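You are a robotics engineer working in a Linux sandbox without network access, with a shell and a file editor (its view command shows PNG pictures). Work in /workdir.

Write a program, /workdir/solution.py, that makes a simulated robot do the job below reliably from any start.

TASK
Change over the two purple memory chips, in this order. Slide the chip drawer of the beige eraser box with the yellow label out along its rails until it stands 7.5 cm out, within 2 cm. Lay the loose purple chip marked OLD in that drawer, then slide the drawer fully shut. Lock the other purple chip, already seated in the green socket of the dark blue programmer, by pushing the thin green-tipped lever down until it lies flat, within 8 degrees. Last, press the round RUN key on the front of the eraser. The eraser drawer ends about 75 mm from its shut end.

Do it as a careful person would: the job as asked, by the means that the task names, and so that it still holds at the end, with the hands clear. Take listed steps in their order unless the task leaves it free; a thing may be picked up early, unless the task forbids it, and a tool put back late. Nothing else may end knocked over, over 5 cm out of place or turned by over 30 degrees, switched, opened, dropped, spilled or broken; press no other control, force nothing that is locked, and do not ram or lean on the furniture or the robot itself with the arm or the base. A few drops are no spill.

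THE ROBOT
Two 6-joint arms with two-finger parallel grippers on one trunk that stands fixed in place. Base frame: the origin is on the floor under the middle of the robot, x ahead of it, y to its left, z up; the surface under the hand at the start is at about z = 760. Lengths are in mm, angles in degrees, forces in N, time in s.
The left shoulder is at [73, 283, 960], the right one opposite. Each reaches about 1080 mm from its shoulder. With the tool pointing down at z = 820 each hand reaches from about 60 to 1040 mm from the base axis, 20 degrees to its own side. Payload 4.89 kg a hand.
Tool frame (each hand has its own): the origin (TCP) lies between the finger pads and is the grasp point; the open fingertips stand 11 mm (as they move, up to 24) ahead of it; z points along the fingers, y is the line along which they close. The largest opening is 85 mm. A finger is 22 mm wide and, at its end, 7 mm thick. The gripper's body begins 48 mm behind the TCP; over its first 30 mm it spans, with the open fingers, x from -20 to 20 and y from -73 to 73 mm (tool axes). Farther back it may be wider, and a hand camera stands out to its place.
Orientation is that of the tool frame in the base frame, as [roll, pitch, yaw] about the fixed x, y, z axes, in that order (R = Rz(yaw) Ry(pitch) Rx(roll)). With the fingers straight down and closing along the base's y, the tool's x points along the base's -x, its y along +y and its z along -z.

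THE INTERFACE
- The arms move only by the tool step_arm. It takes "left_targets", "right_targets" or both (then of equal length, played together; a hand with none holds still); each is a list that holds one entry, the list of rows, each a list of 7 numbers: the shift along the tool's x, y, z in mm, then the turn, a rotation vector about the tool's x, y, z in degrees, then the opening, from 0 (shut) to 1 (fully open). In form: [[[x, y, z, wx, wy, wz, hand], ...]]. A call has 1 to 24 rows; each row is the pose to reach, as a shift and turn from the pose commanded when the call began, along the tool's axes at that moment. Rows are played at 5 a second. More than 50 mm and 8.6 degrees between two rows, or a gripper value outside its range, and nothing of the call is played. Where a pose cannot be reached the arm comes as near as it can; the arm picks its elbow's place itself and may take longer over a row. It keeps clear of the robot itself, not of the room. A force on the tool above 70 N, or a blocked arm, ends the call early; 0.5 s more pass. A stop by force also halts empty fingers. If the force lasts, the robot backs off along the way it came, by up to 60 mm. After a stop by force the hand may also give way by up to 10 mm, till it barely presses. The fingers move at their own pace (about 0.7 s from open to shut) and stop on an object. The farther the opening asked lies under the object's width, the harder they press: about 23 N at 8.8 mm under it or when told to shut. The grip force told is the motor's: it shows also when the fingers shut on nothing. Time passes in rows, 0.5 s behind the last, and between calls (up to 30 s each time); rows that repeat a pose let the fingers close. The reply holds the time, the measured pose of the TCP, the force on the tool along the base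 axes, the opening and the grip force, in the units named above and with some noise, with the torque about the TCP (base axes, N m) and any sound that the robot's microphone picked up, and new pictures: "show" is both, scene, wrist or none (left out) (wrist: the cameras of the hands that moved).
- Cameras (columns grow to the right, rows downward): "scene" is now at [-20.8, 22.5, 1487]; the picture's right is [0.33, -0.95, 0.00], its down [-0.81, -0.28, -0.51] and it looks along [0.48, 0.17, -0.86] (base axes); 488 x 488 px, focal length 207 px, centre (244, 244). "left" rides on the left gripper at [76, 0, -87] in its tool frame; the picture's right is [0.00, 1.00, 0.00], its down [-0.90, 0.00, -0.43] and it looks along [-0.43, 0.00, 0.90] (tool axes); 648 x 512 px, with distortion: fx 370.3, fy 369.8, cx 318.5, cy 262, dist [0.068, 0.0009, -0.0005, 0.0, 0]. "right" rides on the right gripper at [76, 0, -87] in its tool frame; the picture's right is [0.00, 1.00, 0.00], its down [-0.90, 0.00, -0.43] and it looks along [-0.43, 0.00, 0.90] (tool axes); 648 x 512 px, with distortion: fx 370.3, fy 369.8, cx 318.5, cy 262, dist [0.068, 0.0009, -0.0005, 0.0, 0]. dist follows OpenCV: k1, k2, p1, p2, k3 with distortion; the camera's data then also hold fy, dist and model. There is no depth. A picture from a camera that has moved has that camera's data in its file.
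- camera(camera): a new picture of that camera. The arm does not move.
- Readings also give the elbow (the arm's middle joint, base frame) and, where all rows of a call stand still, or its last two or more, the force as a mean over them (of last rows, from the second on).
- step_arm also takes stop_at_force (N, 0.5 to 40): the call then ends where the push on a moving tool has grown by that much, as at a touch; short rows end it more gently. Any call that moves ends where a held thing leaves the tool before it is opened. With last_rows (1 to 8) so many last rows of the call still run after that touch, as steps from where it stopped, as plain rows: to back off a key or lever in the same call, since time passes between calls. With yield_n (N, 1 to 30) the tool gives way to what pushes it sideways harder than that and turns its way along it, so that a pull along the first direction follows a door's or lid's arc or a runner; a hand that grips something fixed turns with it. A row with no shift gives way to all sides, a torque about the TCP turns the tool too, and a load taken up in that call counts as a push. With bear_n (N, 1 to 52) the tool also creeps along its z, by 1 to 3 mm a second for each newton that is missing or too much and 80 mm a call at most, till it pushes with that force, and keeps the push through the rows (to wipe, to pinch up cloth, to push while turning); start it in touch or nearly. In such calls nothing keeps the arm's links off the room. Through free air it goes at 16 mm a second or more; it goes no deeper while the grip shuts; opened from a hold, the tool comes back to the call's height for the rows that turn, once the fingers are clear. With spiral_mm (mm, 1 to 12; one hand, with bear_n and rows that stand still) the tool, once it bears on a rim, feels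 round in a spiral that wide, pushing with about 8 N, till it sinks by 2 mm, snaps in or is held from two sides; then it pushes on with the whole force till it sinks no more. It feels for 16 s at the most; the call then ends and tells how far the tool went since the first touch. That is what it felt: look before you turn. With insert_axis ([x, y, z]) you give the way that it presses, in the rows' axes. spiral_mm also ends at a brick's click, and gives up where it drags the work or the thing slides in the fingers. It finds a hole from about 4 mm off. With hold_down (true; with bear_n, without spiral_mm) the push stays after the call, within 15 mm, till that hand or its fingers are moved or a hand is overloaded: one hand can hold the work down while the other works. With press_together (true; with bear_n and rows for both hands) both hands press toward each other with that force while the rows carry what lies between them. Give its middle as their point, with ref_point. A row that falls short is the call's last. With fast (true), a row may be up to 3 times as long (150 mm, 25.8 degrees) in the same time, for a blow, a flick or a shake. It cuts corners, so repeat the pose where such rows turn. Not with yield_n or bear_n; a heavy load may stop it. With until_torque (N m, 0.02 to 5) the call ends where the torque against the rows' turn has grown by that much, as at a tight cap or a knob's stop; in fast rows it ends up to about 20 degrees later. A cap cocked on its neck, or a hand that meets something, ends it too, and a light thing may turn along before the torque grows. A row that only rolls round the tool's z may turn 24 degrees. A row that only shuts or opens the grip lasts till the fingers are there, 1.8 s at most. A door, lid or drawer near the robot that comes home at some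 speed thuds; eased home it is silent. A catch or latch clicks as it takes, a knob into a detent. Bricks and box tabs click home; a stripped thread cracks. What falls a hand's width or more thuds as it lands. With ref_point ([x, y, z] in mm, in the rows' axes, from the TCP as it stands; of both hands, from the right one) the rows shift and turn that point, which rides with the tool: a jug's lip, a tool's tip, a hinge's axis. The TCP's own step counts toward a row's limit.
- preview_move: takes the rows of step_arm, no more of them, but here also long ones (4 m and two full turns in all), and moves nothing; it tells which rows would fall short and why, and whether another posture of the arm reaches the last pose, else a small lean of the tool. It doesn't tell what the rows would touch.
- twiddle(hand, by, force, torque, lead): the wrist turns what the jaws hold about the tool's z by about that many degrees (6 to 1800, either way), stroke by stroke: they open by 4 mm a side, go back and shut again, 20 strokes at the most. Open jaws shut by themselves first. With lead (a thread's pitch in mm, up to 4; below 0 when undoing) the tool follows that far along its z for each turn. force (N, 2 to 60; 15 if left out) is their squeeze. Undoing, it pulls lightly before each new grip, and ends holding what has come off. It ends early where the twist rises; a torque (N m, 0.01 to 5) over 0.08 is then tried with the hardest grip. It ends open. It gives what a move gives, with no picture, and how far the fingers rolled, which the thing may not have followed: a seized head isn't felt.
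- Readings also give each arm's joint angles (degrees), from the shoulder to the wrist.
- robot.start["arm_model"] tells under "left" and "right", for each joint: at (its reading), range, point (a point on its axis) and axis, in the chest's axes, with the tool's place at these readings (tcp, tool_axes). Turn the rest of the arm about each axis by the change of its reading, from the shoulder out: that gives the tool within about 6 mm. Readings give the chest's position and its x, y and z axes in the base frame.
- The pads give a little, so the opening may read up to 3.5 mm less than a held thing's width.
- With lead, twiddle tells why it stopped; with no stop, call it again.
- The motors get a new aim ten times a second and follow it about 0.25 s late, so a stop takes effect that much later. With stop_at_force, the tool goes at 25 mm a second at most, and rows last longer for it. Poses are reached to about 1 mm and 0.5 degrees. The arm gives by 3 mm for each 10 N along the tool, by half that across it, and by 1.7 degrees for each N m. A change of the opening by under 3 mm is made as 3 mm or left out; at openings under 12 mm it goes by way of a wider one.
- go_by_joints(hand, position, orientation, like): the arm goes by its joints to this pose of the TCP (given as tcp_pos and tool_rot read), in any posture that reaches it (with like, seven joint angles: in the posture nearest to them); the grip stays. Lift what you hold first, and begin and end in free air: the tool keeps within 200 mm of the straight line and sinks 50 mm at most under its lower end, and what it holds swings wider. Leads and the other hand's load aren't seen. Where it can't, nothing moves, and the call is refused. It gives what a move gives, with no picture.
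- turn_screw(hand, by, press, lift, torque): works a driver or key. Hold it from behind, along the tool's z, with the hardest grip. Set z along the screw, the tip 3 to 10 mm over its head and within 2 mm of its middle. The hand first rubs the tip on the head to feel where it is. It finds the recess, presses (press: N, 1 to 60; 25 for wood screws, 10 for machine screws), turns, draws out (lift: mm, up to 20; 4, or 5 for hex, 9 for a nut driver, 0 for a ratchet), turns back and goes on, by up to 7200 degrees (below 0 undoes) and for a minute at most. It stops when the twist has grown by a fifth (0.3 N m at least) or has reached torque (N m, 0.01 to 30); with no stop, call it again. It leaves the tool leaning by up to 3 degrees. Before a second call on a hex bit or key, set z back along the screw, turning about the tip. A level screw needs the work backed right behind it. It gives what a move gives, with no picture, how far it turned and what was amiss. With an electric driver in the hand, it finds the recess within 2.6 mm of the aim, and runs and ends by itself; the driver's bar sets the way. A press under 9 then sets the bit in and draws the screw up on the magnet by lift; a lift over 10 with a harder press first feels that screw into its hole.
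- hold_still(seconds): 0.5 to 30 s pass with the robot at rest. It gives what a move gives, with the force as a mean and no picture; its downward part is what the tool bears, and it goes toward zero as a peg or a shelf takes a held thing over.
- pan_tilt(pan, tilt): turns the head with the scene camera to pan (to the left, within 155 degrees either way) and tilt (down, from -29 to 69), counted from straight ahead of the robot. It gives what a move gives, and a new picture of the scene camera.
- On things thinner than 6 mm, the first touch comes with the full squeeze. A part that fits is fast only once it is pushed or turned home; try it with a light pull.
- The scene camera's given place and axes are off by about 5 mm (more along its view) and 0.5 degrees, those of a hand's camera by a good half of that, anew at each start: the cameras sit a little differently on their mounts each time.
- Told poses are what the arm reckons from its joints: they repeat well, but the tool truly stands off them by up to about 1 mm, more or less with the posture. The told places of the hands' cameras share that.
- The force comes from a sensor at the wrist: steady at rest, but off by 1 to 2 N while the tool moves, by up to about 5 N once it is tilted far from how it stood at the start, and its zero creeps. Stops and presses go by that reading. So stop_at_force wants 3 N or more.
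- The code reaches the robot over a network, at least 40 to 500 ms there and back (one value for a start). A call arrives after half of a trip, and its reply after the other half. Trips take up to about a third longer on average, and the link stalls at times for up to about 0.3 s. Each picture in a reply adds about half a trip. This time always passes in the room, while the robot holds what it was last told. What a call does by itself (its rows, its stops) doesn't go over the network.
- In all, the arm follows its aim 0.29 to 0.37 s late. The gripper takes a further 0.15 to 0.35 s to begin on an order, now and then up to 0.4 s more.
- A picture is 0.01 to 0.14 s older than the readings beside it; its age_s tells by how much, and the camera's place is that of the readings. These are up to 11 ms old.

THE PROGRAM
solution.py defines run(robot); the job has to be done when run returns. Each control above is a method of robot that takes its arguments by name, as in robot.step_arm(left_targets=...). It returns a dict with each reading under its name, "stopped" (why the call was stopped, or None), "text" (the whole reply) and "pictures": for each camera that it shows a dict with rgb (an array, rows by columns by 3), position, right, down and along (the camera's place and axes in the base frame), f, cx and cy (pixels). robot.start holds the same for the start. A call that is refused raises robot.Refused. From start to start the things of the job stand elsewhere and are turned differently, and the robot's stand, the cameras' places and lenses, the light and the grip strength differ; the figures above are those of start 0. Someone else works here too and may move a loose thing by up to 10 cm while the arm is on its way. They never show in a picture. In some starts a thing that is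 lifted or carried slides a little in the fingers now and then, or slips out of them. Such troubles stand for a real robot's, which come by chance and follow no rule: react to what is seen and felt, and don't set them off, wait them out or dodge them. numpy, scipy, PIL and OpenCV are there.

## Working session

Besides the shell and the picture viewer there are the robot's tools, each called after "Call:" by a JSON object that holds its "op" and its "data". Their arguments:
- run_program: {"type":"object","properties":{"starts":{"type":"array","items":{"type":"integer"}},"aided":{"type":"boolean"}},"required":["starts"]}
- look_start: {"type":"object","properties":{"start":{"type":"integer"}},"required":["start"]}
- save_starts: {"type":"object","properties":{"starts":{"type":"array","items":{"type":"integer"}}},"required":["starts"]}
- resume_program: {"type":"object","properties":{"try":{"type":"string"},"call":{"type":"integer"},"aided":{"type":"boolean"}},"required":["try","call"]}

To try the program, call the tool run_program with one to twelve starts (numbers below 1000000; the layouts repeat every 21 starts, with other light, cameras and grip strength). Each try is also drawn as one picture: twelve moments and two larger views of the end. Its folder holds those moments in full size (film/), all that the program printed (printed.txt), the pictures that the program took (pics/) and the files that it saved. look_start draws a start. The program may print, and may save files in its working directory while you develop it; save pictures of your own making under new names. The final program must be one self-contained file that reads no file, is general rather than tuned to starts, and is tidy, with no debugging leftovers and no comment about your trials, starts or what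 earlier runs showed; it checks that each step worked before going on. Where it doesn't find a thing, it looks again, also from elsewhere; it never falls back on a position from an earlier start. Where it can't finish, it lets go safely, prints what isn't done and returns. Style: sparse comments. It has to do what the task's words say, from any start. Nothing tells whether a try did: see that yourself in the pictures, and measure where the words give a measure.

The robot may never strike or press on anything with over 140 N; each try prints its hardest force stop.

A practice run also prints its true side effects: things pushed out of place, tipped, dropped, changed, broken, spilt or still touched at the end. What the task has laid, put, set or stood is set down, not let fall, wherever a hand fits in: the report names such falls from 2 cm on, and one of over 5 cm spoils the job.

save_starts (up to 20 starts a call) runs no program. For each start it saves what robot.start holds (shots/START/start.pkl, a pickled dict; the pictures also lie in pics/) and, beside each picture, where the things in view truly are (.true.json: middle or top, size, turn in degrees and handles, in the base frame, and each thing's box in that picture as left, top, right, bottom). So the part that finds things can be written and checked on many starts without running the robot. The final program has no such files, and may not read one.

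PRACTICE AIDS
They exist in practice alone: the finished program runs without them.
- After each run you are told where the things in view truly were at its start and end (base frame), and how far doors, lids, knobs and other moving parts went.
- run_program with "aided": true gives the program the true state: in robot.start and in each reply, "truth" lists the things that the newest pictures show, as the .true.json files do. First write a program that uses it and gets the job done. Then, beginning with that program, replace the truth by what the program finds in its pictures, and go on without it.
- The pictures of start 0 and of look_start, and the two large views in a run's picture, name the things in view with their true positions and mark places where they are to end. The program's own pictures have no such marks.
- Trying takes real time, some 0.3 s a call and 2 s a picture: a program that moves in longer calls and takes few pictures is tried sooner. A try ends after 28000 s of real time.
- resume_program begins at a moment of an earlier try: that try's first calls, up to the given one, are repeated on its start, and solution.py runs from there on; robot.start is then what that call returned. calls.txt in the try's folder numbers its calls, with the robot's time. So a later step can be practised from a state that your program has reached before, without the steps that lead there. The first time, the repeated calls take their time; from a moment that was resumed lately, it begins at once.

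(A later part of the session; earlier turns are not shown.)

Call:
{"op": "run_program", "data": {"starts": [85,89,91,92,95,96,97,98,102,103], "aided": true}}

```text
start 85: the program crashed; ended at 0 s after 0 calls; force stops 0; side effects: none; picture: runs/020_start85/film.png
truly, at the start (base frame, mm): eraser drawer middle [935.0, 80.0, 773.0], slid to 30.0 (shut 0.0, open 85.0); used memory chip middle [500.0, -148.0, 763.0], turned 125.0 degrees; eraser tray top [920.0, 80.0, 769.0], turned -90.0 degrees; socket lever middle [705.0, 28.0, 809.0], turned to 50.0 degrees (shut 0.0, open 88.0); eraser start key middle [909.0, 38.0, 824.0], slid to -0.0 (shut 0.0, open 2.0); desk lamp switch middle [619.0, 168.0, 795.0], slid to -0.0 (shut 0.0, open 2.0); lamp arm middle [703.0, 129.0, 1172.0], turned to 50.0 degrees (shut 0.0, open 50.0); write key middle [723.0, -38.0, 789.0], slid to -0.0 (shut 0.0, open 2.0); static memory chip middle [747.0, -210.0, 768.0], turned -94.0 degrees; chip tray middle [748.0, -190.0, 766.0], turned -90.0 degrees; timer chip middle [748.0, -248.0, 768.0], turned -85.0 degrees; blank check key middle [755.0, -38.0, 789.0], slid to -0.0 (shut 0.0, open 2.0); blank memory chip middle [745.0, 12.0, 799.0], turned -90.0 degrees; enter key middle [827.0, -171.0, 790.0], slid to -0.0 (shut 0.0, open 2.0); memory test key middle [827.0, -217.0, 790.0], slid to -0.0 (shut 0.0, open 2.0); steel tweezers middle [768.0, -314.0, 764.0], turned -6.0 degrees
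truly, at the end (base frame, mm): eraser drawer middle [935.0, 80.0, 773.0], slid to 30.0 (shut 0.0, open 85.0); used memory chip middle [500.0, -148.0, 763.0], turned 125.0 degrees; eraser tray top [920.0, 80.0, 769.0], turned -90.0 degrees; socket lever middle [705.0, 28.0, 809.0], turned to 50.0 degrees (shut 0.0, open 88.0); eraser start key middle [909.0, 38.0, 824.0], slid to -0.0 (shut 0.0, open 2.0); desk lamp switch middle [619.0, 168.0, 795.0], slid to -0.0 (shut 0.0, open 2.0); lamp arm middle [703.0, 129.0, 1172.0], turned to 50.0 degrees (shut 0.0, open 50.0); write key middle [723.0, -38.0, 789.0], slid to -0.0 (shut 0.0, open 2.0); static memory chip middle [747.0, -210.0, 768.0], turned -94.0 degrees; chip tray middle [748.0, -190.0, 766.0], turned -90.0 degrees; timer chip middle [748.0, -248.0, 768.0], turned -85.0 degrees; blank check key middle [755.0, -38.0, 789.0], slid to -0.0 (shut 0.0, open 2.0); blank memory chip middle [745.0, 12.0, 799.0], turned -90.0 degrees; enter key middle [827.0, -171.0, 790.0], slid to -0.0 (shut 0.0, open 2.0); memory test key middle [827.0, -217.0, 790.0], slid to -0.0 (shut 0.0, open 2.0); steel tweezers middle [768.0, -314.0, 764.0], turned -6.0 degrees
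truly, parts that move: eraser drawer slides from 0 (shut) to 85 (open) mm: 30 at the start, 30 to 30 on the way, 30 at the end; socket lever turns from 0 (shut) to 88 (open) degrees: 50 at the start, 50 to 50 on the way, 50 at the end; eraser start key slides from 0 (shut) to 2 (open) mm: -0 at the start, -0 to -0 on the way, -0 at the end; desk lamp switch slides from 0 (shut) to 2 (open) mm: -0 at the start, -0 to -0 on the way, -0 at the end; lamp arm turns from 0 (shut) to 50 (open) degrees: 50 at the start, 50 to 50 on the way, 50 at the end; write key slides from 0 (shut) to 2 (open) mm: -0 at the start, -0 to -0 on the way, -0 at the end; blank check key slides from 0 (shut) to 2 (open) mm: -0 at the start, -0 to -0 on the way, -0 at the end; enter key slides from 0 (shut) to 2 (open) mm: -0 at the start, -0 to -0 on the way, -0 at the end
Traceback (most recent call last):
  File "solution.py", line 770, in run
    c = [x for x in things if x["name"] == "used memory chip"][0]["middle"]
        ~~~~~~~~~~~~~~~~~~~~~~~~~~~~~~~~~~~~~~~~~~~~~~~~~~~~~~~~~^^^^^^^^^^
KeyError: 'middle'

start 89: the program crashed; ended at 0 s after 0 calls; force stops 0; side effects: none; picture: runs/020_start89/film.png
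truly, at the start (base frame, mm): eraser drawer middle [935.0, -20.0, 773.0], slid to 30.0 (shut 0.0, open 85.0); used memory chip middle [606.0, -271.0, 763.0], turned 149.0 degrees; eraser tray top [920.0, -20.0, 769.0], turned -90.0 degrees; socket lever middle [705.0, -72.0, 809.0], turned to 50.0 degrees (shut 0.0, open 88.0); eraser start key middle [909.0, -62.0, 824.0], slid to -0.0 (shut 0.0, open 2.0); black wire reel middle [670.0, 352.0, 1046.0], turned -90.0 degrees; lamp arm middle [703.0, 29.0, 1172.0], turned to 50.0 degrees (shut 0.0, open 50.0); desk lamp switch middle [619.0, 68.0, 795.0], slid to -0.0 (shut 0.0, open 2.0); green wire reel middle [650.0, 428.0, 1046.0], turned -90.0 degrees; timer chip middle [748.0, -348.0, 768.0], turned -85.0 degrees; steel tweezers middle [768.0, -414.0, 764.0], turned -6.0 degrees; static memory chip middle [747.0, -310.0, 768.0], turned -94.0 degrees; tweezer leg middle [760.0, -409.0, 763.0], turned to 0.0 degrees (shut 0.0, open 4.0); chip tray middle [748.0, -290.0, 766.0], turned -90.0 degrees; capture key middle [827.0, -363.0, 790.0], slid to -0.0 (shut 0.0, open 2.0); dock cable middle [762.0, -470.0, 764.0]
truly, at the end (base frame, mm): eraser drawer middle [935.0, -20.0, 773.0], slid to 30.0 (shut 0.0, open 85.0); used memory chip middle [606.0, -271.0, 763.0], turned 149.0 degrees; eraser tray top [920.0, -20.0, 769.0], turned -90.0 degrees; socket lever middle [705.0, -72.0, 809.0], turned to 50.0 degrees (shut 0.0, open 88.0); eraser start key middle [909.0, -62.0, 824.0], slid to -0.0 (shut 0.0, open 2.0); black wire reel middle [670.0, 352.0, 1046.0], turned -90.0 degrees; lamp arm middle [703.0, 29.0, 1172.0], turned to 50.0 degrees (shut 0.0, open 50.0); desk lamp switch middle [619.0, 68.0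, 795.0], slid to -0.0 (shut 0.0, open 2.0); green wire reel middle [650.0, 428.0, 1046.0], turned -90.0 degrees; timer chip middle [748.0, -348.0, 768.0], turned -85.0 degrees; steel tweezers middle [768.0, -414.0, 764.0], turned -6.0 degrees; static memory chip middle [747.0, -310.0, 768.0], turned -94.0 degrees; tweezer leg middle [760.0, -409.0, 763.0], turned to 0.0 degrees (shut 0.0, open 4.0); chip tray middle [748.0, -290.0, 766.0], turned -90.0 degrees; capture key middle [827.0, -363.0, 790.0], slid to -0.0 (shut 0.0, open 2.0); dock cable middle [762.0, -470.0, 764.0]
truly, parts that move: eraser drawer slides from 0 (shut) to 85 (open) mm: 30 at the start, 30 to 30 on the way, 30 at the end; socket lever turns from 0 (shut) to 88 (open) degrees: 50 at the start, 50 to 50 on the way, 50 at the end; eraser start key slides from 0 (shut) to 2 (open) mm: -0 at the start, -0 to -0 on the way, -0 at the end; lamp arm turns from 0 (shut) to 50 (open) degrees: 50 at the start, 50 to 50 on the way, 50 at the end; desk lamp switch slides from 0 (shut) to 2 (open) mm: -0 at the start, -0 to -0 on the way, -0 at the end; tweezer leg turns from 0 (shut) to 4 (open) degrees: 0 at the start, 0 to 0 on the way, 0 at the end; capture key slides from 0 (shut) to 2 (open) mm: -0 at the start, -0 to -0 on the way, -0 at the end
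Traceback (most recent call last):
  File "solution.py", line 770, in run
    c = [x for x in things if x["name"] == "used memory chip"][0]["middle"]
        ~~~~~~~~~~~~~~~~~~~~~~~~~~~~~~~~~~~~~~~~~~~~~~~~~~~~~~~~~^^^^^^^^^^
KeyError: 'middle'

start 91: the program crashed; ended at 0 s after 0 calls; force stops 0; side effects: none; picture: runs/020_start91/film.png
truly, at the start (base frame, mm): eraser drawer middle [885.0, 80.0, 773.0], slid to 30.0 (shut 0.0, open 85.0); used memory chip middle [552.0, -156.0, 763.0], turned -30.0 degrees; eraser tray top [870.0, 80.0, 769.0], turned -90.0 degrees; socket lever middle [655.0, 28.0, 809.0], turned to 50.0 degrees (shut 0.0, open 88.0); lamp arm middle [653.0, 129.0, 1172.0], turned to 50.0 degrees (shut 0.0, open 50.0); green wire reel middle [600.0, 528.0, 1046.0], turned -90.0 degrees; desk lamp switch middle [569.0, 168.0, 795.0], slid to -0.0 (shut 0.0, open 2.0); yellow wire reel middle [620.0, 604.0, 1046.0], turned -90.0 degrees; static memory chip middle [697.0, -210.0, 768.0], turned -94.0 degrees; timer chip middle [698.0, -248.0, 768.0], turned -85.0 degrees; chip tray middle [698.0, -190.0, 766.0], turned -90.0 degrees; write key middle [673.0, -38.0, 789.0], slid to -0.0 (shut 0.0, open 2.0); steel tweezers middle [718.0, -314.0, 764.0], turned -6.0 degrees; tweezer leg middle [710.0, -309.0, 763.0], turned to 0.0 degrees (shut 0.0, open 4.0); blank check key middle [705.0, -38.0, 789.0], slid to -0.0 (shut 0.0, open 2.0); memory test key middle [777.0, -217.0, 790.0], slid to -0.0 (shut 0.0, open 2.0)
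truly, at the end (base frame, mm): eraser drawer middle [885.0, 80.0, 773.0], slid to 30.0 (shut 0.0, open 85.0); used memory chip middle [552.0, -156.0, 763.0], turned -30.0 degrees; eraser tray top [870.0, 80.0, 769.0], turned -90.0 degrees; socket lever middle [655.0, 28.0, 809.0], turned to 50.0 degrees (shut 0.0, open 88.0); lamp arm middle [653.0, 129.0, 1172.0], turned to 50.0 degrees (shut 0.0, open 50.0); green wire reel middle [600.0, 528.0, 1046.0], turned -90.0 degrees; desk lamp switch middle [569.0, 168.0, 795.0], slid to -0.0 (shut 0.0, open 2.0); yellow wire reel middle [620.0, 604.0, 1046.0], turned -90.0 degrees; static memory chip middle [697.0, -210.0, 768.0], turned -94.0 degrees; timer chip middle [698.0, -248.0, 768.0], turned -85.0 degrees; chip tray middle [698.0, -190.0, 766.0], turned -90.0 degrees; write key middle [673.0, -38.0, 789.0], slid to -0.0 (shut 0.0, open 2.0); steel tweezers middle [718.0, -314.0, 764.0], turned -6.0 degrees; tweezer leg middle [710.0, -309.0, 763.0], turned to 0.0 degrees (shut 0.0, open 4.0); blank check key middle [705.0, -38.0, 789.0], slid to -0.0 (shut 0.0, open 2.0); memory test key middle [777.0, -217.0, 790.0], slid to -0.0 (shut 0.0, open 2.0)
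truly, parts that move: eraser drawer slides from 0 (shut) to 85 (open) mm: 30 at the start, 30 to 30 on the way, 30 at the end; socket lever turns from 0 (shut) to 88 (open) degrees: 50 at the start, 50 to 50 on the way, 50 at the end; lamp arm turns from 0 (shut) to 50 (open) degrees: 50 at the start, 50 to 50 on the way, 50 at the end; desk lamp switch slides from 0 (shut) to 2 (open) mm: -0 at the start, -0 to -0 on the way, -0 at the end; write key slides from 0 (shut) to 2 (open) mm: -0 at the start, -0 to -0 on the way, -0 at the end; tweezer leg turns from 0 (shut) to 4 (open) degrees: 0 at the start, 0 to 0 on the way, 0 at the end; blank check key slides from 0 (shut) to 2 (open) mm: -0 at the start, -0 to -0 on the way, -0 at the end; memory test key slides from 0 (shut) to 2 (open) mm: -0 at the start, -0 to -0 on the way, -0 at the end
Traceback (most recent call last):
  File "solution.py", line 770, in run
    c = [x for x in things if x["name"] == "used memory chip"][0]["middle"]
        ~~~~~~~~~~~~~~~~~~~~~~~~~~~~~~~~~~~~~~~~~~~~~~~~~~~~~~~~~^^^^^^^^^^
KeyError: 'middle'

start 92: the program crashed; ended at 0 s after 0 calls; force stops 0; side effects: none; picture: runs/020_start92/film.png
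truly, at the start (base frame, mm): eraser drawer middle [935.0, 30.0, 773.0], slid to 30.0 (shut 0.0, open 85.0); used memory chip middle [561.0, -189.0, 763.0], turned -140.0 degrees; eraser tray top [920.0, 30.0, 769.0], turned -90.0 degrees; socket lever middle [705.0, -22.0, 809.0], turned to 50.0 degrees (shut 0.0, open 88.0); eraser start key middle [909.0, -12.0, 824.0], slid to -0.0 (shut 0.0, open 2.0); lamp arm middle [703.0, 79.0, 1172.0], turned to 50.0 degrees (shut 0.0, open 50.0); black wire reel middle [670.0, 402.0, 1046.0], turned -90.0 degrees; green wire reel middle [650.0, 478.0, 1046.0], turned -90.0 degrees; desk lamp switch middle [619.0, 118.0, 795.0], slid to -0.0 (shut 0.0, open 2.0); write key middle [723.0, -88.0, 789.0], slid to -0.0 (shut 0.0, open 2.0); yellow wire reel middle [670.0, 554.0, 1046.0], turned -90.0 degrees; blank check key middle [755.0, -88.0, 789.0], slid to -0.0 (shut 0.0, open 2.0); blank memory chip middle [745.0, -38.0, 799.0], turned -90.0 degrees; static memory chip middle [747.0, -260.0, 768.0], turned -94.0 degrees; chip tray middle [748.0, -240.0, 766.0], turned -90.0 degrees; chip programmer middle [745.0, -60.0, 779.0], turned -90.0 degrees
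truly, at the end (base frame, mm): eraser drawer middle [935.0, 30.0, 773.0], slid to 30.0 (shut 0.0, open 85.0); used memory chip middle [561.0, -189.0, 763.0], turned -140.0 degrees; eraser tray top [920.0, 30.0, 769.0], turned -90.0 degrees; socket lever middle [705.0, -22.0, 809.0], turned to 50.0 degrees (shut 0.0, open 88.0); eraser start key middle [909.0, -12.0, 824.0], slid to -0.0 (shut 0.0, open 2.0); lamp arm middle [703.0, 79.0, 1172.0], turned to 50.0 degrees (shut 0.0, open 50.0); black wire reel middle [670.0, 402.0, 1046.0], turned -90.0 degrees; green wire reel middle [650.0, 478.0, 1046.0], turned -90.0 degrees; desk lamp switch middle [619.0, 118.0, 795.0], slid to -0.0 (shut 0.0, open 2.0); write key middle [723.0, -88.0, 789.0], slid to -0.0 (shut 0.0, open 2.0); yellow wire reel middle [670.0, 554.0, 1046.0], turned -90.0 degrees; blank check key middle [755.0, -88.0, 789.0], slid to -0.0 (shut 0.0, open 2.0); blank memory chip middle [745.0, -38.0, 799.0], turned -90.0 degrees; static memory chip middle [747.0, -260.0, 768.0], turned -94.0 degrees; chip tray middle [748.0, -240.0, 766.0], turned -90.0 degrees; chip programmer middle [745.0, -60.0, 779.0], turned -90.0 degrees
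truly, parts that move: eraser drawer slides from 0 (shut) to 85 (open) mm: 30 at the start, 30 to 30 on the way, 30 at the end; socket lever turns from 0 (shut) to 88 (open) degrees: 50 at the start, 50 to 50 on the way, 50 at the end; eraser start key slides from 0 (shut) to 2 (open) mm: -0 at the start, -0 to -0 on the way, -0 at the end; lamp arm turns from 0 (shut) to 50 (open) degrees: 50 at the start, 50 to 50 on the way, 50 at the end; desk lamp switch slides from 0 (shut) to 2 (open) mm: -0 at the start, -0 to -0 on the way, -0 at the end; write key slides from 0 (shut) to 2 (open) mm: -0 at the start, -0 to -0 on the way, -0 at the end; blank check key slides from 0 (shut) to 2 (open) mm: -0 at the start, -0 to -0 on the way, -0 at the end
Traceback (most recent call last):
  File "solution.py", line 770, in run
    c = [x for x in things if x["name"] == "used memory chip"][0]["middle"]
        ~~~~~~~~~~~~~~~~~~~~~~~~~~~~~~~~~~~~~~~~~~~~~~~~~~~~~~~~~^^^^^^^^^^
KeyError: 'middle'

start 95: the program crashed; ended at 0 s after 0 calls; force stops 0; side effects: none; picture: runs/020_start95/film.png
truly, at the start (base frame, mm): eraser drawer middle [935.0, 80.0, 773.0], slid to 30.0 (shut 0.0, open 85.0); used memory chip middle [541.0, 62.0, 763.0], turned -23.0 degrees; eraser tray top [920.0, 80.0, 769.0], turned -90.0 degrees; socket lever middle [705.0, 28.0, 809.0], turned to 50.0 degrees (shut 0.0, open 88.0); eraser start key middle [909.0, 38.0, 824.0], slid to -0.0 (shut 0.0, open 2.0); green wire reel middle [650.0, 528.0, 1046.0], turned -90.0 degrees; lamp arm middle [703.0, 129.0, 1172.0], turned to 50.0 degrees (shut 0.0, open 50.0); write key middle [723.0, -38.0, 789.0], slid to -0.0 (shut 0.0, open 2.0); desk lamp switch middle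 [619.0, 168.0, 795.0], slid to -0.0 (shut 0.0, open 2.0); blank check key middle [755.0, -38.0, 789.0], slid to -0.0 (shut 0.0, open 2.0); blank memory chip middle [745.0, 12.0, 799.0], turned -90.0 degrees; static memory chip middle [747.0, -210.0, 768.0], turned -94.0 degrees; chip tray middle [748.0, -190.0, 766.0], turned -90.0 degrees; chip programmer middle [745.0, -10.0, 779.0], turned -90.0 degrees; timer chip middle [748.0, -248.0, 768.0], turned -85.0 degrees; terminal power key middle [827.0, -125.0, 790.0], slid to -0.0 (shut 0.0, open 2.0)
truly, at the end (base frame, mm): eraser drawer middle [935.0, 80.0, 773.0], slid to 30.0 (shut 0.0, open 85.0); used memory chip middle [541.0, 62.0, 763.0], turned -23.0 degrees; eraser tray top [920.0, 80.0, 769.0], turned -90.0 degrees; socket lever middle [705.0, 28.0, 809.0], turned to 50.0 degrees (shut 0.0, open 88.0); eraser start key middle [909.0, 38.0, 824.0], slid to -0.0 (shut 0.0, open 2.0); green wire reel middle [650.0, 528.0, 1046.0], turned -90.0 degrees; lamp arm middle [703.0, 129.0, 1172.0], turned to 50.0 degrees (shut 0.0, open 50.0); write key middle [723.0, -38.0, 789.0], slid to -0.0 (shut 0.0, open 2.0); desk lamp switch middle [619.0, 168.0, 795.0], slid to -0.0 (shut 0.0, open 2.0); blank check key middle [755.0, -38.0, 789.0], slid to -0.0 (shut 0.0, open 2.0); blank memory chip middle [745.0, 12.0, 799.0], turned -90.0 degrees; static memory chip middle [747.0, -210.0, 768.0], turned -94.0 degrees; chip tray middle [748.0, -190.0, 766.0], turned -90.0 degrees; chip programmer middle [745.0, -10.0, 779.0], turned -90.0 degrees; timer chip middle [748.0, -248.0, 768.0], turned -85.0 degrees; terminal power key middle [827.0, -125.0, 790.0], slid to -0.0 (shut 0.0, open 2.0)
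truly, parts that move: eraser drawer slides from 0 (shut) to 85 (open) mm: 30 at the start, 30 to 30 on the way, 30 at the end; socket lever turns from 0 (shut) to 88 (open) degrees: 50 at the start, 50 to 50 on the way, 50 at the end; eraser start key slides from 0 (shut) to 2 (open) mm: -0 at the start, -0 to -0 on the way, -0 at the end; lamp arm turns from 0 (shut) to 50 (open) degrees: 50 at the start, 50 to 50 on the way, 50 at the end; write key slides from 0 (shut) to 2 (open) mm: -0 at the start, -0 to -0 on the way, -0 at the end; desk lamp switch slides from 0 (shut) to 2 (open) mm: -0 at the start, -0 to -0 on the way, -0 at the end; blank check key slides from 0 (shut) to 2 (open) mm: -0 at the start, -0 to -0 on the way, -0 at the end; terminal power key slides from 0 (shut) to 2 (open) mm: -0 at the start, -0 to -0 on the way, -0 at the end
Traceback (most recent call last):
  File "solution.py", line 770, in run
    c = [x for x in things if x["name"] == "used memory chip"][0]["middle"]
        ~~~~~~~~~~~~~~~~~~~~~~~~~~~~~~~~~~~~~~~~~~~~~~~~~~~~~~~~~^^^^^^^^^^
KeyError: 'middle'

start 96: the program crashed; ended at 0 s after 0 calls; force stops 0; side effects: none; picture: runs/020_start96/film.png
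truly, at the start (base frame, mm): eraser drawer middle [885.0, -20.0, 773.0], slid to 30.0 (shut 0.0, open 85.0); used memory chip middle [590.0, -193.0, 763.0], turned -72.0 degrees; eraser tray top [870.0, -20.0, 769.0], turned -90.0 degrees; socket lever middle [655.0, -72.0, 809.0], turned to 50.0 degrees (shut 0.0, open 88.0); eraser start key middle [859.0, -62.0, 824.0], slid to -0.0 (shut 0.0, open 2.0); lamp arm middle [653.0, 29.0, 1172.0], turned to 50.0 degrees (shut 0.0, open 50.0); black wire reel middle [620.0, 352.0, 1046.0], turned -90.0 degrees; desk lamp switch middle [569.0, 68.0, 795.0], slid to -0.0 (shut 0.0, open 2.0); write key middle [673.0, -138.0, 789.0], slid to -0.0 (shut 0.0, open 2.0); static memory chip middle [697.0, -310.0, 768.0], turned -94.0 degrees; chip tray middle [698.0, -290.0, 766.0], turned -90.0 degrees; timer chip middle [698.0, -348.0, 768.0], turned -85.0 degrees; blank check key middle [705.0, -138.0, 789.0], slid to -0.0 (shut 0.0, open 2.0); green wire reel middle [600.0, 428.0, 1046.0], turned -90.0 degrees; blank memory chip middle [695.0, -88.0, 799.0], turned -90.0 degrees; enter key middle [777.0, -271.0, 790.0], slid to -0.0 (shut 0.0, open 2.0)
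truly, at the end (base frame, mm): eraser drawer middle [885.0, -20.0, 773.0], slid to 30.0 (shut 0.0, open 85.0); used memory chip middle [590.0, -193.0, 763.0], turned -72.0 degrees; eraser tray top [870.0, -20.0, 769.0], turned -90.0 degrees; socket lever middle [655.0, -72.0, 809.0], turned to 50.0 degrees (shut 0.0, open 88.0); eraser start key middle [859.0, -62.0, 824.0], slid to -0.0 (shut 0.0, open 2.0); lamp arm middle [653.0, 29.0, 1172.0], turned to 50.0 degrees (shut 0.0, open 50.0); black wire reel middle [620.0, 352.0, 1046.0], turned -90.0 degrees; desk lamp switch middle [569.0, 68.0, 795.0], slid to -0.0 (shut 0.0, open 2.0); write key middle [673.0, -138.0, 789.0], slid to -0.0 (shut 0.0, open 2.0); static memory chip middle [697.0, -310.0, 768.0], turned -94.0 degrees; chip tray middle [698.0, -290.0, 766.0], turned -90.0 degrees; timer chip middle [698.0, -348.0, 768.0], turned -85.0 degrees; blank check key middle [705.0, -138.0, 789.0], slid to -0.0 (shut 0.0, open 2.0); green wire reel middle [600.0, 428.0, 1046.0], turned -90.0 degrees; blank memory chip middle [695.0, -88.0, 799.0], turned -90.0 degrees; enter key middle [777.0, -271.0, 790.0], slid to -0.0 (shut 0.0, open 2.0)
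truly, parts that move: eraser drawer slides from 0 (shut) to 85 (open) mm: 30 at the start, 30 to 30 on the way, 30 at the end; socket lever turns from 0 (shut) to 88 (open) degrees: 50 at the start, 50 to 50 on the way, 50 at the end; eraser start key slides from 0 (shut) to 2 (open) mm: -0 at the start, -0 to -0 on the way, -0 at the end; lamp arm turns from 0 (shut) to 50 (open) degrees: 50 at the start, 50 to 50 on the way, 50 at the end; desk lamp switch slides from 0 (shut) to 2 (open) mm: -0 at the start, -0 to -0 on the way, -0 at the end; write key slides from 0 (shut) to 2 (open) mm: -0 at the start, -0 to -0 on the way, -0 at the end; blank check key slides from 0 (shut) to 2 (open) mm: -0 at the start, -0 to -0 on the way, -0 at the end; enter key slides from 0 (shut) to 2 (open) mm: -0 at the start, -0 to -0 on the way, -0 at the end
Traceback (most recent call last):
  File "solution.py", line 770, in run
    c = [x for x in things if x["name"] == "used memory chip"][0]["middle"]
        ~~~~~~~~~~~~~~~~~~~~~~~~~~~~~~~~~~~~~~~~~~~~~~~~~~~~~~~~~^^^^^^^^^^
KeyError: 'middle'

start 97: the program crashed; ended at 0 s after 0 calls; force stops 0; side effects: none; picture: runs/020_start97/film.png
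truly, at the start (base frame, mm): eraser drawer middle [935.0, 30.0, 773.0], slid to 30.0 (shut 0.0, open 85.0); used memory chip middle [626.0, -66.0, 763.0], turned 70.0 degrees; eraser tray top [920.0, 30.0, 769.0], turned -90.0 degrees; socket lever middle [705.0, -22.0, 809.0], turned to 50.0 degrees (shut 0.0, open 88.0); eraser start key middle [909.0, -12.0, 824.0], slid to -0.0 (shut 0.0, open 2.0); black wire reel middle [670.0, 402.0, 1046.0], turned -90.0 degrees; lamp arm middle [703.0, 79.0, 1172.0], turned to 50.0 degrees (shut 0.0, open 50.0); desk lamp switch middle [619.0, 118.0, 795.0], slid to -0.0 (shut 0.0, open 2.0); green wire reel middle [650.0, 478.0, 1046.0], turned -90.0 degrees; write key middle [723.0, -88.0, 789.0], slid to -0.0 (shut 0.0, open 2.0); yellow wire reel middle [670.0, 554.0, 1046.0], turned -90.0 degrees; blank memory chip middle [745.0, -38.0, 799.0], turned -90.0 degrees; blank check key middle [755.0, -88.0, 789.0], slid to -0.0 (shut 0.0, open 2.0); chip programmer middle [745.0, -60.0, 779.0], turned -90.0 degrees; static memory chip middle [747.0, -260.0, 768.0], turned -94.0 degrees; chip tray middle [748.0, -240.0, 766.0], turned -90.0 degrees
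truly, at the end (base frame, mm): eraser drawer middle [935.0, 30.0, 773.0], slid to 30.0 (shut 0.0, open 85.0); used memory chip middle [626.0, -66.0, 763.0], turned 70.0 degrees; eraser tray top [920.0, 30.0, 769.0], turned -90.0 degrees; socket lever middle [705.0, -22.0, 809.0], turned to 50.0 degrees (shut 0.0, open 88.0); eraser start key middle [909.0, -12.0, 824.0], slid to -0.0 (shut 0.0, open 2.0); black wire reel middle [670.0, 402.0, 1046.0], turned -90.0 degrees; lamp arm middle [703.0, 79.0, 1172.0], turned to 50.0 degrees (shut 0.0, open 50.0); desk lamp switch middle [619.0, 118.0, 795.0], slid to -0.0 (shut 0.0, open 2.0); green wire reel middle [650.0, 478.0, 1046.0], turned -90.0 degrees; write key middle [723.0, -88.0, 789.0], slid to -0.0 (shut 0.0, open 2.0); yellow wire reel middle [670.0, 554.0, 1046.0], turned -90.0 degrees; blank memory chip middle [745.0, -38.0, 799.0], turned -90.0 degrees; blank check key middle [755.0, -88.0, 789.0], slid to -0.0 (shut 0.0, open 2.0); chip programmer middle [745.0, -60.0, 779.0], turned -90.0 degrees; static memory chip middle [747.0, -260.0, 768.0], turned -94.0 degrees; chip tray middle [748.0, -240.0, 766.0], turned -90.0 degrees
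truly, parts that move: eraser drawer slides from 0 (shut) to 85 (open) mm: 30 at the start, 30 to 30 on the way, 30 at the end; socket lever turns from 0 (shut) to 88 (open) degrees: 50 at the start, 50 to 50 on the way, 50 at the end; eraser start key slides from 0 (shut) to 2 (open) mm: -0 at the start, -0 to -0 on the way, -0 at the end; lamp arm turns from 0 (shut) to 50 (open) degrees: 50 at the start, 50 to 50 on the way, 50 at the end; desk lamp switch slides from 0 (shut) to 2 (open) mm: -0 at the start, -0 to -0 on the way, -0 at the end; write key slides from 0 (shut) to 2 (open) mm: -0 at the start, -0 to -0 on the way, -0 at the end; blank check key slides from 0 (shut) to 2 (open) mm: -0 at the start, -0 to -0 on the way, -0 at the end
Traceback (most recent call last):
  File "solution.py", line 770, in run
    c = [x for x in things if x["name"] == "used memory chip"][0]["middle"]
        ~~~~~~~~~~~~~~~~~~~~~~~~~~~~~~~~~~~~~~~~~~~~~~~~~~~~~~~~~^^^^^^^^^^
KeyError: 'middle'

start 98: the program crashed; ended at 0 s after 0 calls; force stops 0; side effects: none; picture: runs/020_start98/film.png
truly, at the start (base frame, mm): eraser drawer middle [885.0, 80.0, 773.0], slid to 30.0 (shut 0.0, open 85.0); used memory chip middle [493.0, -188.0, 763.0], turned -67.0 degrees; eraser tray top [870.0, 80.0, 769.0], turned -90.0 degrees; socket lever middle [655.0, 28.0, 809.0], turned to 50.0 degrees (shut 0.0, open 88.0); lamp arm middle [653.0, 129.0, 1172.0], turned to 50.0 degrees (shut 0.0, open 50.0); green wire reel middle [600.0, 528.0, 1046.0], turned -90.0 degrees; desk lamp switch middle [569.0, 168.0, 795.0], slid to -0.0 (shut 0.0, open 2.0); static memory chip middle [697.0, -210.0, 768.0], turned -94.0 degrees; timer chip middle [698.0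, -248.0, 768.0], turned -85.0 degrees; chip tray middle [698.0, -190.0, 766.0], turned -90.0 degrees; write key middle [673.0, -38.0, 789.0], slid to -0.0 (shut 0.0, open 2.0); steel tweezers middle [718.0, -314.0, 764.0], turned -6.0 degrees; tweezer leg middle [710.0, -309.0, 763.0], turned to 0.0 degrees (shut 0.0, open 4.0); blank check key middle [705.0, -38.0, 789.0], slid to -0.0 (shut 0.0, open 2.0); memory test key middle [777.0, -217.0, 790.0], slid to -0.0 (shut 0.0, open 2.0); enter key middle [777.0, -171.0, 790.0], slid to -0.0 (shut 0.0, open 2.0)
truly, at the end (base frame, mm): eraser drawer middle [885.0, 80.0, 773.0], slid to 30.0 (shut 0.0, open 85.0); used memory chip middle [493.0, -188.0, 763.0], turned -67.0 degrees; eraser tray top [870.0, 80.0, 769.0], turned -90.0 degrees; socket lever middle [655.0, 28.0, 809.0], turned to 50.0 degrees (shut 0.0, open 88.0); lamp arm middle [653.0, 129.0, 1172.0], turned to 50.0 degrees (shut 0.0, open 50.0); green wire reel middle [600.0, 528.0, 1046.0], turned -90.0 degrees; desk lamp switch middle [569.0, 168.0, 795.0], slid to -0.0 (shut 0.0, open 2.0); static memory chip middle [697.0, -210.0, 768.0], turned -94.0 degrees; timer chip middle [698.0, -248.0, 768.0], turned -85.0 degrees; chip tray middle [698.0, -190.0, 766.0], turned -90.0 degrees; write key middle [673.0, -38.0, 789.0], slid to -0.0 (shut 0.0, open 2.0); steel tweezers middle [718.0, -314.0, 764.0], turned -6.0 degrees; tweezer leg middle [710.0, -309.0, 763.0], turned to 0.0 degrees (shut 0.0, open 4.0); blank check key middle [705.0, -38.0, 789.0], slid to -0.0 (shut 0.0, open 2.0); memory test key middle [777.0, -217.0, 790.0], slid to -0.0 (shut 0.0, open 2.0); enter key middle [777.0, -171.0, 790.0], slid to -0.0 (shut 0.0, open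 2.0)
truly, parts that move: eraser drawer slides from 0 (shut) to 85 (open) mm: 30 at the start, 30 to 30 on the way, 30 at the end; socket lever turns from 0 (shut) to 88 (open) degrees: 50 at the start, 50 to 50 on the way, 50 at the end; lamp arm turns from 0 (shut) to 50 (open) degrees: 50 at the start, 50 to 50 on the way, 50 at the end; desk lamp switch slides from 0 (shut) to 2 (open) mm: -0 at the start, -0 to -0 on the way, -0 at the end; write key slides from 0 (shut) to 2 (open) mm: -0 at the start, -0 to -0 on the way, -0 at the end; tweezer leg turns from 0 (shut) to 4 (open) degrees: 0 at the start, 0 to 0 on the way, 0 at the end; blank check key slides from 0 (shut) to 2 (open) mm: -0 at the start, -0 to -0 on the way, -0 at the end; memory test key slides from 0 (shut) to 2 (open) mm: -0 at the start, -0 to -0 on the way, -0 at the end
Traceback (most recent call last):
  File "solution.py", line 770, in run
    c = [x for x in things if x["name"] == "used memory chip"][0]["middle"]
        ~~~~~~~~~~~~~~~~~~~~~~~~~~~~~~~~~~~~~~~~~~~~~~~~~~~~~~~~~^^^^^^^^^^
KeyError: 'middle'

start 102: the program crashed; ended at 0 s after 0 calls; force stops 0; side effects: none; picture: runs/020_start102/film.png
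truly, at the start (base frame, mm): eraser drawer middle [885.0, 80.0, 773.0], slid to 30.0 (shut 0.0, open 85.0); used memory chip middle [564.0, -19.0, 763.0], turned -3.0 degrees; eraser tray top [870.0, 80.0, 769.0], turned -90.0 degrees; socket lever middle [655.0, 28.0, 809.0], turned to 50.0 degrees (shut 0.0, open 88.0); lamp arm middle [653.0, 129.0, 1172.0], turned to 50.0 degrees (shut 0.0, open 50.0); green wire reel middle [600.0, 528.0, 1046.0], turned -90.0 degrees; desk lamp switch middle [569.0, 168.0, 795.0], slid to -0.0 (shut 0.0, open 2.0); static memory chip middle [697.0, -210.0, 768.0], turned -94.0 degrees; write key middle [673.0, -38.0, 789.0], slid to -0.0 (shut 0.0, open 2.0); chip tray middle [698.0, -190.0, 766.0], turned -90.0 degrees; enter key middle [777.0, -171.0, 790.0], slid to -0.0 (shut 0.0, open 2.0); timer chip middle [698.0, -248.0, 768.0], turned -85.0 degrees; blank check key middle [705.0, -38.0, 789.0], slid to -0.0 (shut 0.0, open 2.0); serial terminal middle [844.0, -194.0, 835.0], turned -90.0 degrees; terminal power key middle [777.0, -125.0, 790.0], slid to -0.0 (shut 0.0, open 2.0); memory test key middle [777.0, -217.0, 790.0], slid to -0.0 (shut 0.0, open 2.0)
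truly, at the end (base frame, mm): eraser drawer middle [885.0, 80.0, 773.0], slid to 30.0 (shut 0.0, open 85.0); used memory chip middle [564.0, -19.0, 763.0], turned -3.0 degrees; eraser tray top [870.0, 80.0, 769.0], turned -90.0 degrees; socket lever middle [655.0, 28.0, 809.0], turned to 50.0 degrees (shut 0.0, open 88.0); lamp arm middle [653.0, 129.0, 1172.0], turned to 50.0 degrees (shut 0.0, open 50.0); green wire reel middle [600.0, 528.0, 1046.0], turned -90.0 degrees; desk lamp switch middle [569.0, 168.0, 795.0], slid to -0.0 (shut 0.0, open 2.0); static memory chip middle [697.0, -210.0, 768.0], turned -94.0 degrees; write key middle [673.0, -38.0, 789.0], slid to -0.0 (shut 0.0, open 2.0); chip tray middle [698.0, -190.0, 766.0], turned -90.0 degrees; enter key middle [777.0, -171.0, 790.0], slid to -0.0 (shut 0.0, open 2.0); timer chip middle [698.0, -248.0, 768.0], turned -85.0 degrees; blank check key middle [705.0, -38.0, 789.0], slid to -0.0 (shut 0.0, open 2.0); serial terminal middle [844.0, -194.0, 835.0], turned -90.0 degrees; terminal power key middle [777.0, -125.0, 790.0], slid to -0.0 (shut 0.0, open 2.0); memory test key middle [777.0, -217.0, 790.0], slid to -0.0 (shut 0.0, open 2.0)
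truly, parts that move: eraser drawer slides from 0 (shut) to 85 (open) mm: 30 at the start, 30 to 30 on the way, 30 at the end; socket lever turns from 0 (shut) to 88 (open) degrees: 50 at the start, 50 to 50 on the way, 50 at the end; lamp arm turns from 0 (shut) to 50 (open) degrees: 50 at the start, 50 to 50 on the way, 50 at the end; desk lamp switch slides from 0 (shut) to 2 (open) mm: -0 at the start, -0 to -0 on the way, -0 at the end; write key slides from 0 (shut) to 2 (open) mm: -0 at the start, -0 to -0 on the way, -0 at the end; enter key slides from 0 (shut) to 2 (open) mm: -0 at the start, -0 to -0 on the way, -0 at the end; blank check key slides from 0 (shut) to 2 (open) mm: -0 at the start, -0 to -0 on the way, -0 at the end; terminal power key slides from 0 (shut) to 2 (open) mm: -0 at the start, -0 to -0 on the way, -0 at the end
Traceback (most recent call last):
  File "solution.py", line 770, in run
    c = [x for x in things if x["name"] == "used memory chip"][0]["middle"]
        ~~~~~~~~~~~~~~~~~~~~~~~~~~~~~~~~~~~~~~~~~~~~~~~~~~~~~~~~~^^^^^^^^^^
KeyError: 'middle'

start 103: the program crashed; ended at 0 s after 0 calls; force stops 0; side effects: none; picture: runs/020_start103/film.png
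truly, at the start (base frame, mm): eraser drawer middle [885.0, 80.0, 773.0], slid to 30.0 (shut 0.0, open 85.0); used memory chip middle [501.0, 130.0, 763.0], turned 102.0 degrees; eraser tray top [870.0, 80.0, 769.0], turned -90.0 degrees; socket lever middle [655.0, 28.0, 809.0], turned to 50.0 degrees (shut 0.0, open 88.0); eraser start key middle [859.0, 38.0, 824.0], slid to -0.0 (shut 0.0, open 2.0); lamp arm middle [653.0, 129.0, 1172.0], turned to 50.0 degrees (shut 0.0, open 50.0); desk lamp switch middle [569.0, 168.0, 795.0], slid to -0.0 (shut 0.0, open 2.0); static memory chip middle [697.0, -210.0, 768.0], turned -94.0 degrees; timer chip middle [698.0, -248.0, 768.0], turned -85.0 degrees; green wire reel middle [600.0, 528.0, 1046.0], turned -90.0 degrees; chip tray middle [698.0, -190.0, 766.0], turned -90.0 degrees; steel tweezers middle [718.0, -314.0, 764.0], turned -6.0 degrees; tweezer leg middle [710.0, -309.0, 763.0], turned to 0.0 degrees (shut 0.0, open 4.0); write key middle [673.0, -38.0, 789.0], slid to -0.0 (shut 0.0, open 2.0); memory test key middle [777.0, -217.0, 790.0], slid to -0.0 (shut 0.0, open 2.0); capture key middle [777.0, -263.0, 790.0], slid to -0.0 (shut 0.0, open 2.0)
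truly, at the end (base frame, mm): eraser drawer middle [885.0, 80.0, 773.0], slid to 30.0 (shut 0.0, open 85.0); used memory chip middle [501.0, 130.0, 763.0], turned 102.0 degrees; eraser tray top [870.0, 80.0, 769.0], turned -90.0 degrees; socket lever middle [655.0, 28.0, 809.0], turned to 50.0 degrees (shut 0.0, open 88.0); eraser start key middle [859.0, 38.0, 824.0], slid to -0.0 (shut 0.0, open 2.0); lamp arm middle [653.0, 129.0, 1172.0], turned to 50.0 degrees (shut 0.0, open 50.0); desk lamp switch middle [569.0, 168.0, 795.0], slid to -0.0 (shut 0.0, open 2.0); static memory chip middle [697.0, -210.0, 768.0], turned -94.0 degrees; timer chip middle [698.0, -248.0, 768.0], turned -85.0 degrees; green wire reel middle [600.0, 528.0, 1046.0], turned -90.0 degrees; chip tray middle [698.0, -190.0, 766.0], turned -90.0 degrees; steel tweezers middle [718.0, -314.0, 764.0], turned -6.0 degrees; tweezer leg middle [710.0, -309.0, 763.0], turned to 0.0 degrees (shut 0.0, open 4.0); write key middle [673.0, -38.0, 789.0], slid to -0.0 (shut 0.0, open 2.0); memory test key middle [777.0, -217.0, 790.0], slid to -0.0 (shut 0.0, open 2.0); capture key middle [777.0, -263.0, 790.0], slid to -0.0 (shut 0.0, open 2.0)
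truly, parts that move: eraser drawer slides from 0 (shut) to 85 (open) mm: 30 at the start, 30 to 30 on the way, 30 at the end; socket lever turns from 0 (shut) to 88 (open) degrees: 50 at the start, 50 to 50 on the way, 50 at the end; eraser start key slides from 0 (shut) to 2 (open) mm: -0 at the start, -0 to -0 on the way, -0 at the end; lamp arm turns from 0 (shut) to 50 (open) degrees: 50 at the start, 50 to 50 on the way, 50 at the end; desk lamp switch slides from 0 (shut) to 2 (open) mm: -0 at the start, -0 to -0 on the way, -0 at the end; tweezer leg turns from 0 (shut) to 4 (open) degrees: 0 at the start, 0 to 0 on the way, 0 at the end; write key slides from 0 (shut) to 2 (open) mm: -0 at the start, -0 to -0 on the way, -0 at the end; memory test key slides from 0 (shut) to 2 (open) mm: -0 at the start, -0 to -0 on the way, -0 at the end
Traceback (most recent call last):
  File "solution.py", line 770, in run
    c = [x for x in things if x["name"] == "used memory chip"][0]["middle"]
        ~~~~~~~~~~~~~~~~~~~~~~~~~~~~~~~~~~~~~~~~~~~~~~~~~~~~~~~~~^^^^^^^^^^
KeyError: 'middle'
```

```bash
cd /workdir && f=$(ls shots/*/pics/*right.true.json shots/*/*right.true.json 2>/dev/null | head -1); echo $f; head -c 1200 $f; echo; grep -n "truth" *.py | head -20
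```

```text
shots/0/pics/000_right.true.json
{"time_s": 0.0, "things": [{"name": "eraser drawer", "centre": [835.0, 130.0, 773.0], "handles": [[752.0, 130.0, 784.0]], "moves": "slides", "axis": [-1.0, 0.0, 0.0], "now": 30.0, "shut_open": [0.0, 85.0], "box": [500, 335, 585, 385]}, {"name": "used memory chip", "centre": [360.0, -76.0, 763.0], "size": [16.0, 36.0, 7.0], "yaw": -66.0, "tilt": 0, "foot_top_z": [760.0, 767.0]}, {"name": "eraser tray", "top": [820.0, 130.0, 769.0], "size": [92.0, 68.0], "yaw": -90.0}, {"name": "socket lever", "centre": [605.0, 78.0, 809.0], "handles": [[602.0, 78.0, 811.0]], "moves": "turns", "axis": [0.0, -1.0, 0.0], "pivot": [623.0, 78.0, 794.0], "now": 50.0, "shut_open": [0.0, 88.0], "box": [517, 229, 536, 246]}, {"name": "lamp arm", "centre": [603.0, 179.0, 1172.0], "handles": [[714.0, 87.0, 1290.0]], "moves": "turns", "axis": [0.0, 0.0, 1.0], "pivot": [519.0, 250.0, 820.0], "now": 50.0, "shut_open": [0.0, 50.0]}, {"name": "green wire reel", "centre": [550.0, 578.0, 1046.0], "size": [56.0, 56.0, 30.0], "yaw": -90.0, "tilt": 0, "foot_top_z": [1031.0, 1061.0]}, {"name": "static memory chip", "centre": [647.0, -160.0, 768.0], "size": [16.0, 36.0, 7.0], "yaw": -94.0, "tilt": 0, "foot_top_z": [764.0,
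dev.py:4:def truth(i):
dev.py:9:def off(i): return np.array(truth(i)['eraser drawer']['handles'][0])-[752,130,784]
droptail.py:10:    t = robot.start["truth"]
droptail.py:22:    print("drop", x, y, yaw, [job.eraser.local(x["middle"]).round() for x in arm.reading["truth"] if x["name"] == "used memory chip"], arm.reading["time_s"])
evc.py:19:        rep('start',V.View(s['pictures'][cam]),truth(i)['used memory chip'],V.Frame(*(off(i)+[500,0,760]),0),(250,300),f'{i}{cam}')
solution.py:768:    t = robot.start["truth"]
solution.py:780:    print("drop", x, y, yaw, [job.eraser.local(x["middle"]).round() for x in arm.reading["truth"] if x["name"] == "used memory chip"], arm.reading["time_s"])
```

```bash
cd /workdir && sed -i 's/\["middle"\]/["centre"]/g' droptail.py && cat sol_v011.py droptail.py > solution.py && python -c "import ast;ast.parse(open('solution.py').read())" && tail -22 solution.py
```

```text
def run(robot):
    job = Job(robot); arm = job.arm
    t = robot.start["truth"]
    things = t if isinstance(t, list) else sum([v["things"] if isinstance(v, dict) else v for v in t.values()], [])
    c = [x for x in things if x["name"] == "used memory chip"][0]["centre"]
    x, y, yaw = DROPS[min(DROPS, key=lambda k: np.hypot(k[0] - c[0], k[1] - c[1]))]
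    job.locate_eraser(); job.open_drawer()
    job.persist(lambda: job.pick_chip(*job.survey()), 4)
    arm.shift(45 * UP)
    for p, a in ((MID_BENCH, arm.yaw), (LANE_MOUTH, yaw), ((x, y, 8), yaw)):
        arm.move(*chip_stand(job.eraser.at(p), a, 45, job.chip_span))
    arm.grip(job.chip_span + 14); job.chip_span = None
    job.withdraw()
    view = job.inspect_eraser()
    print("drop", x, y, yaw, [job.eraser.local(x["centre"]).round() for x in arm.reading["truth"] if x["name"] == "used memory chip"], arm.reading["time_s"])
    if find_chip(view, job.tray(), TRAY_REACH, 13):
        print("in tray"); return
    try:
        job.persist(job.lay_chip, 4); print("laid", arm.reading["time_s"])
    except Setback as s:
        print("FAILED", s)
```

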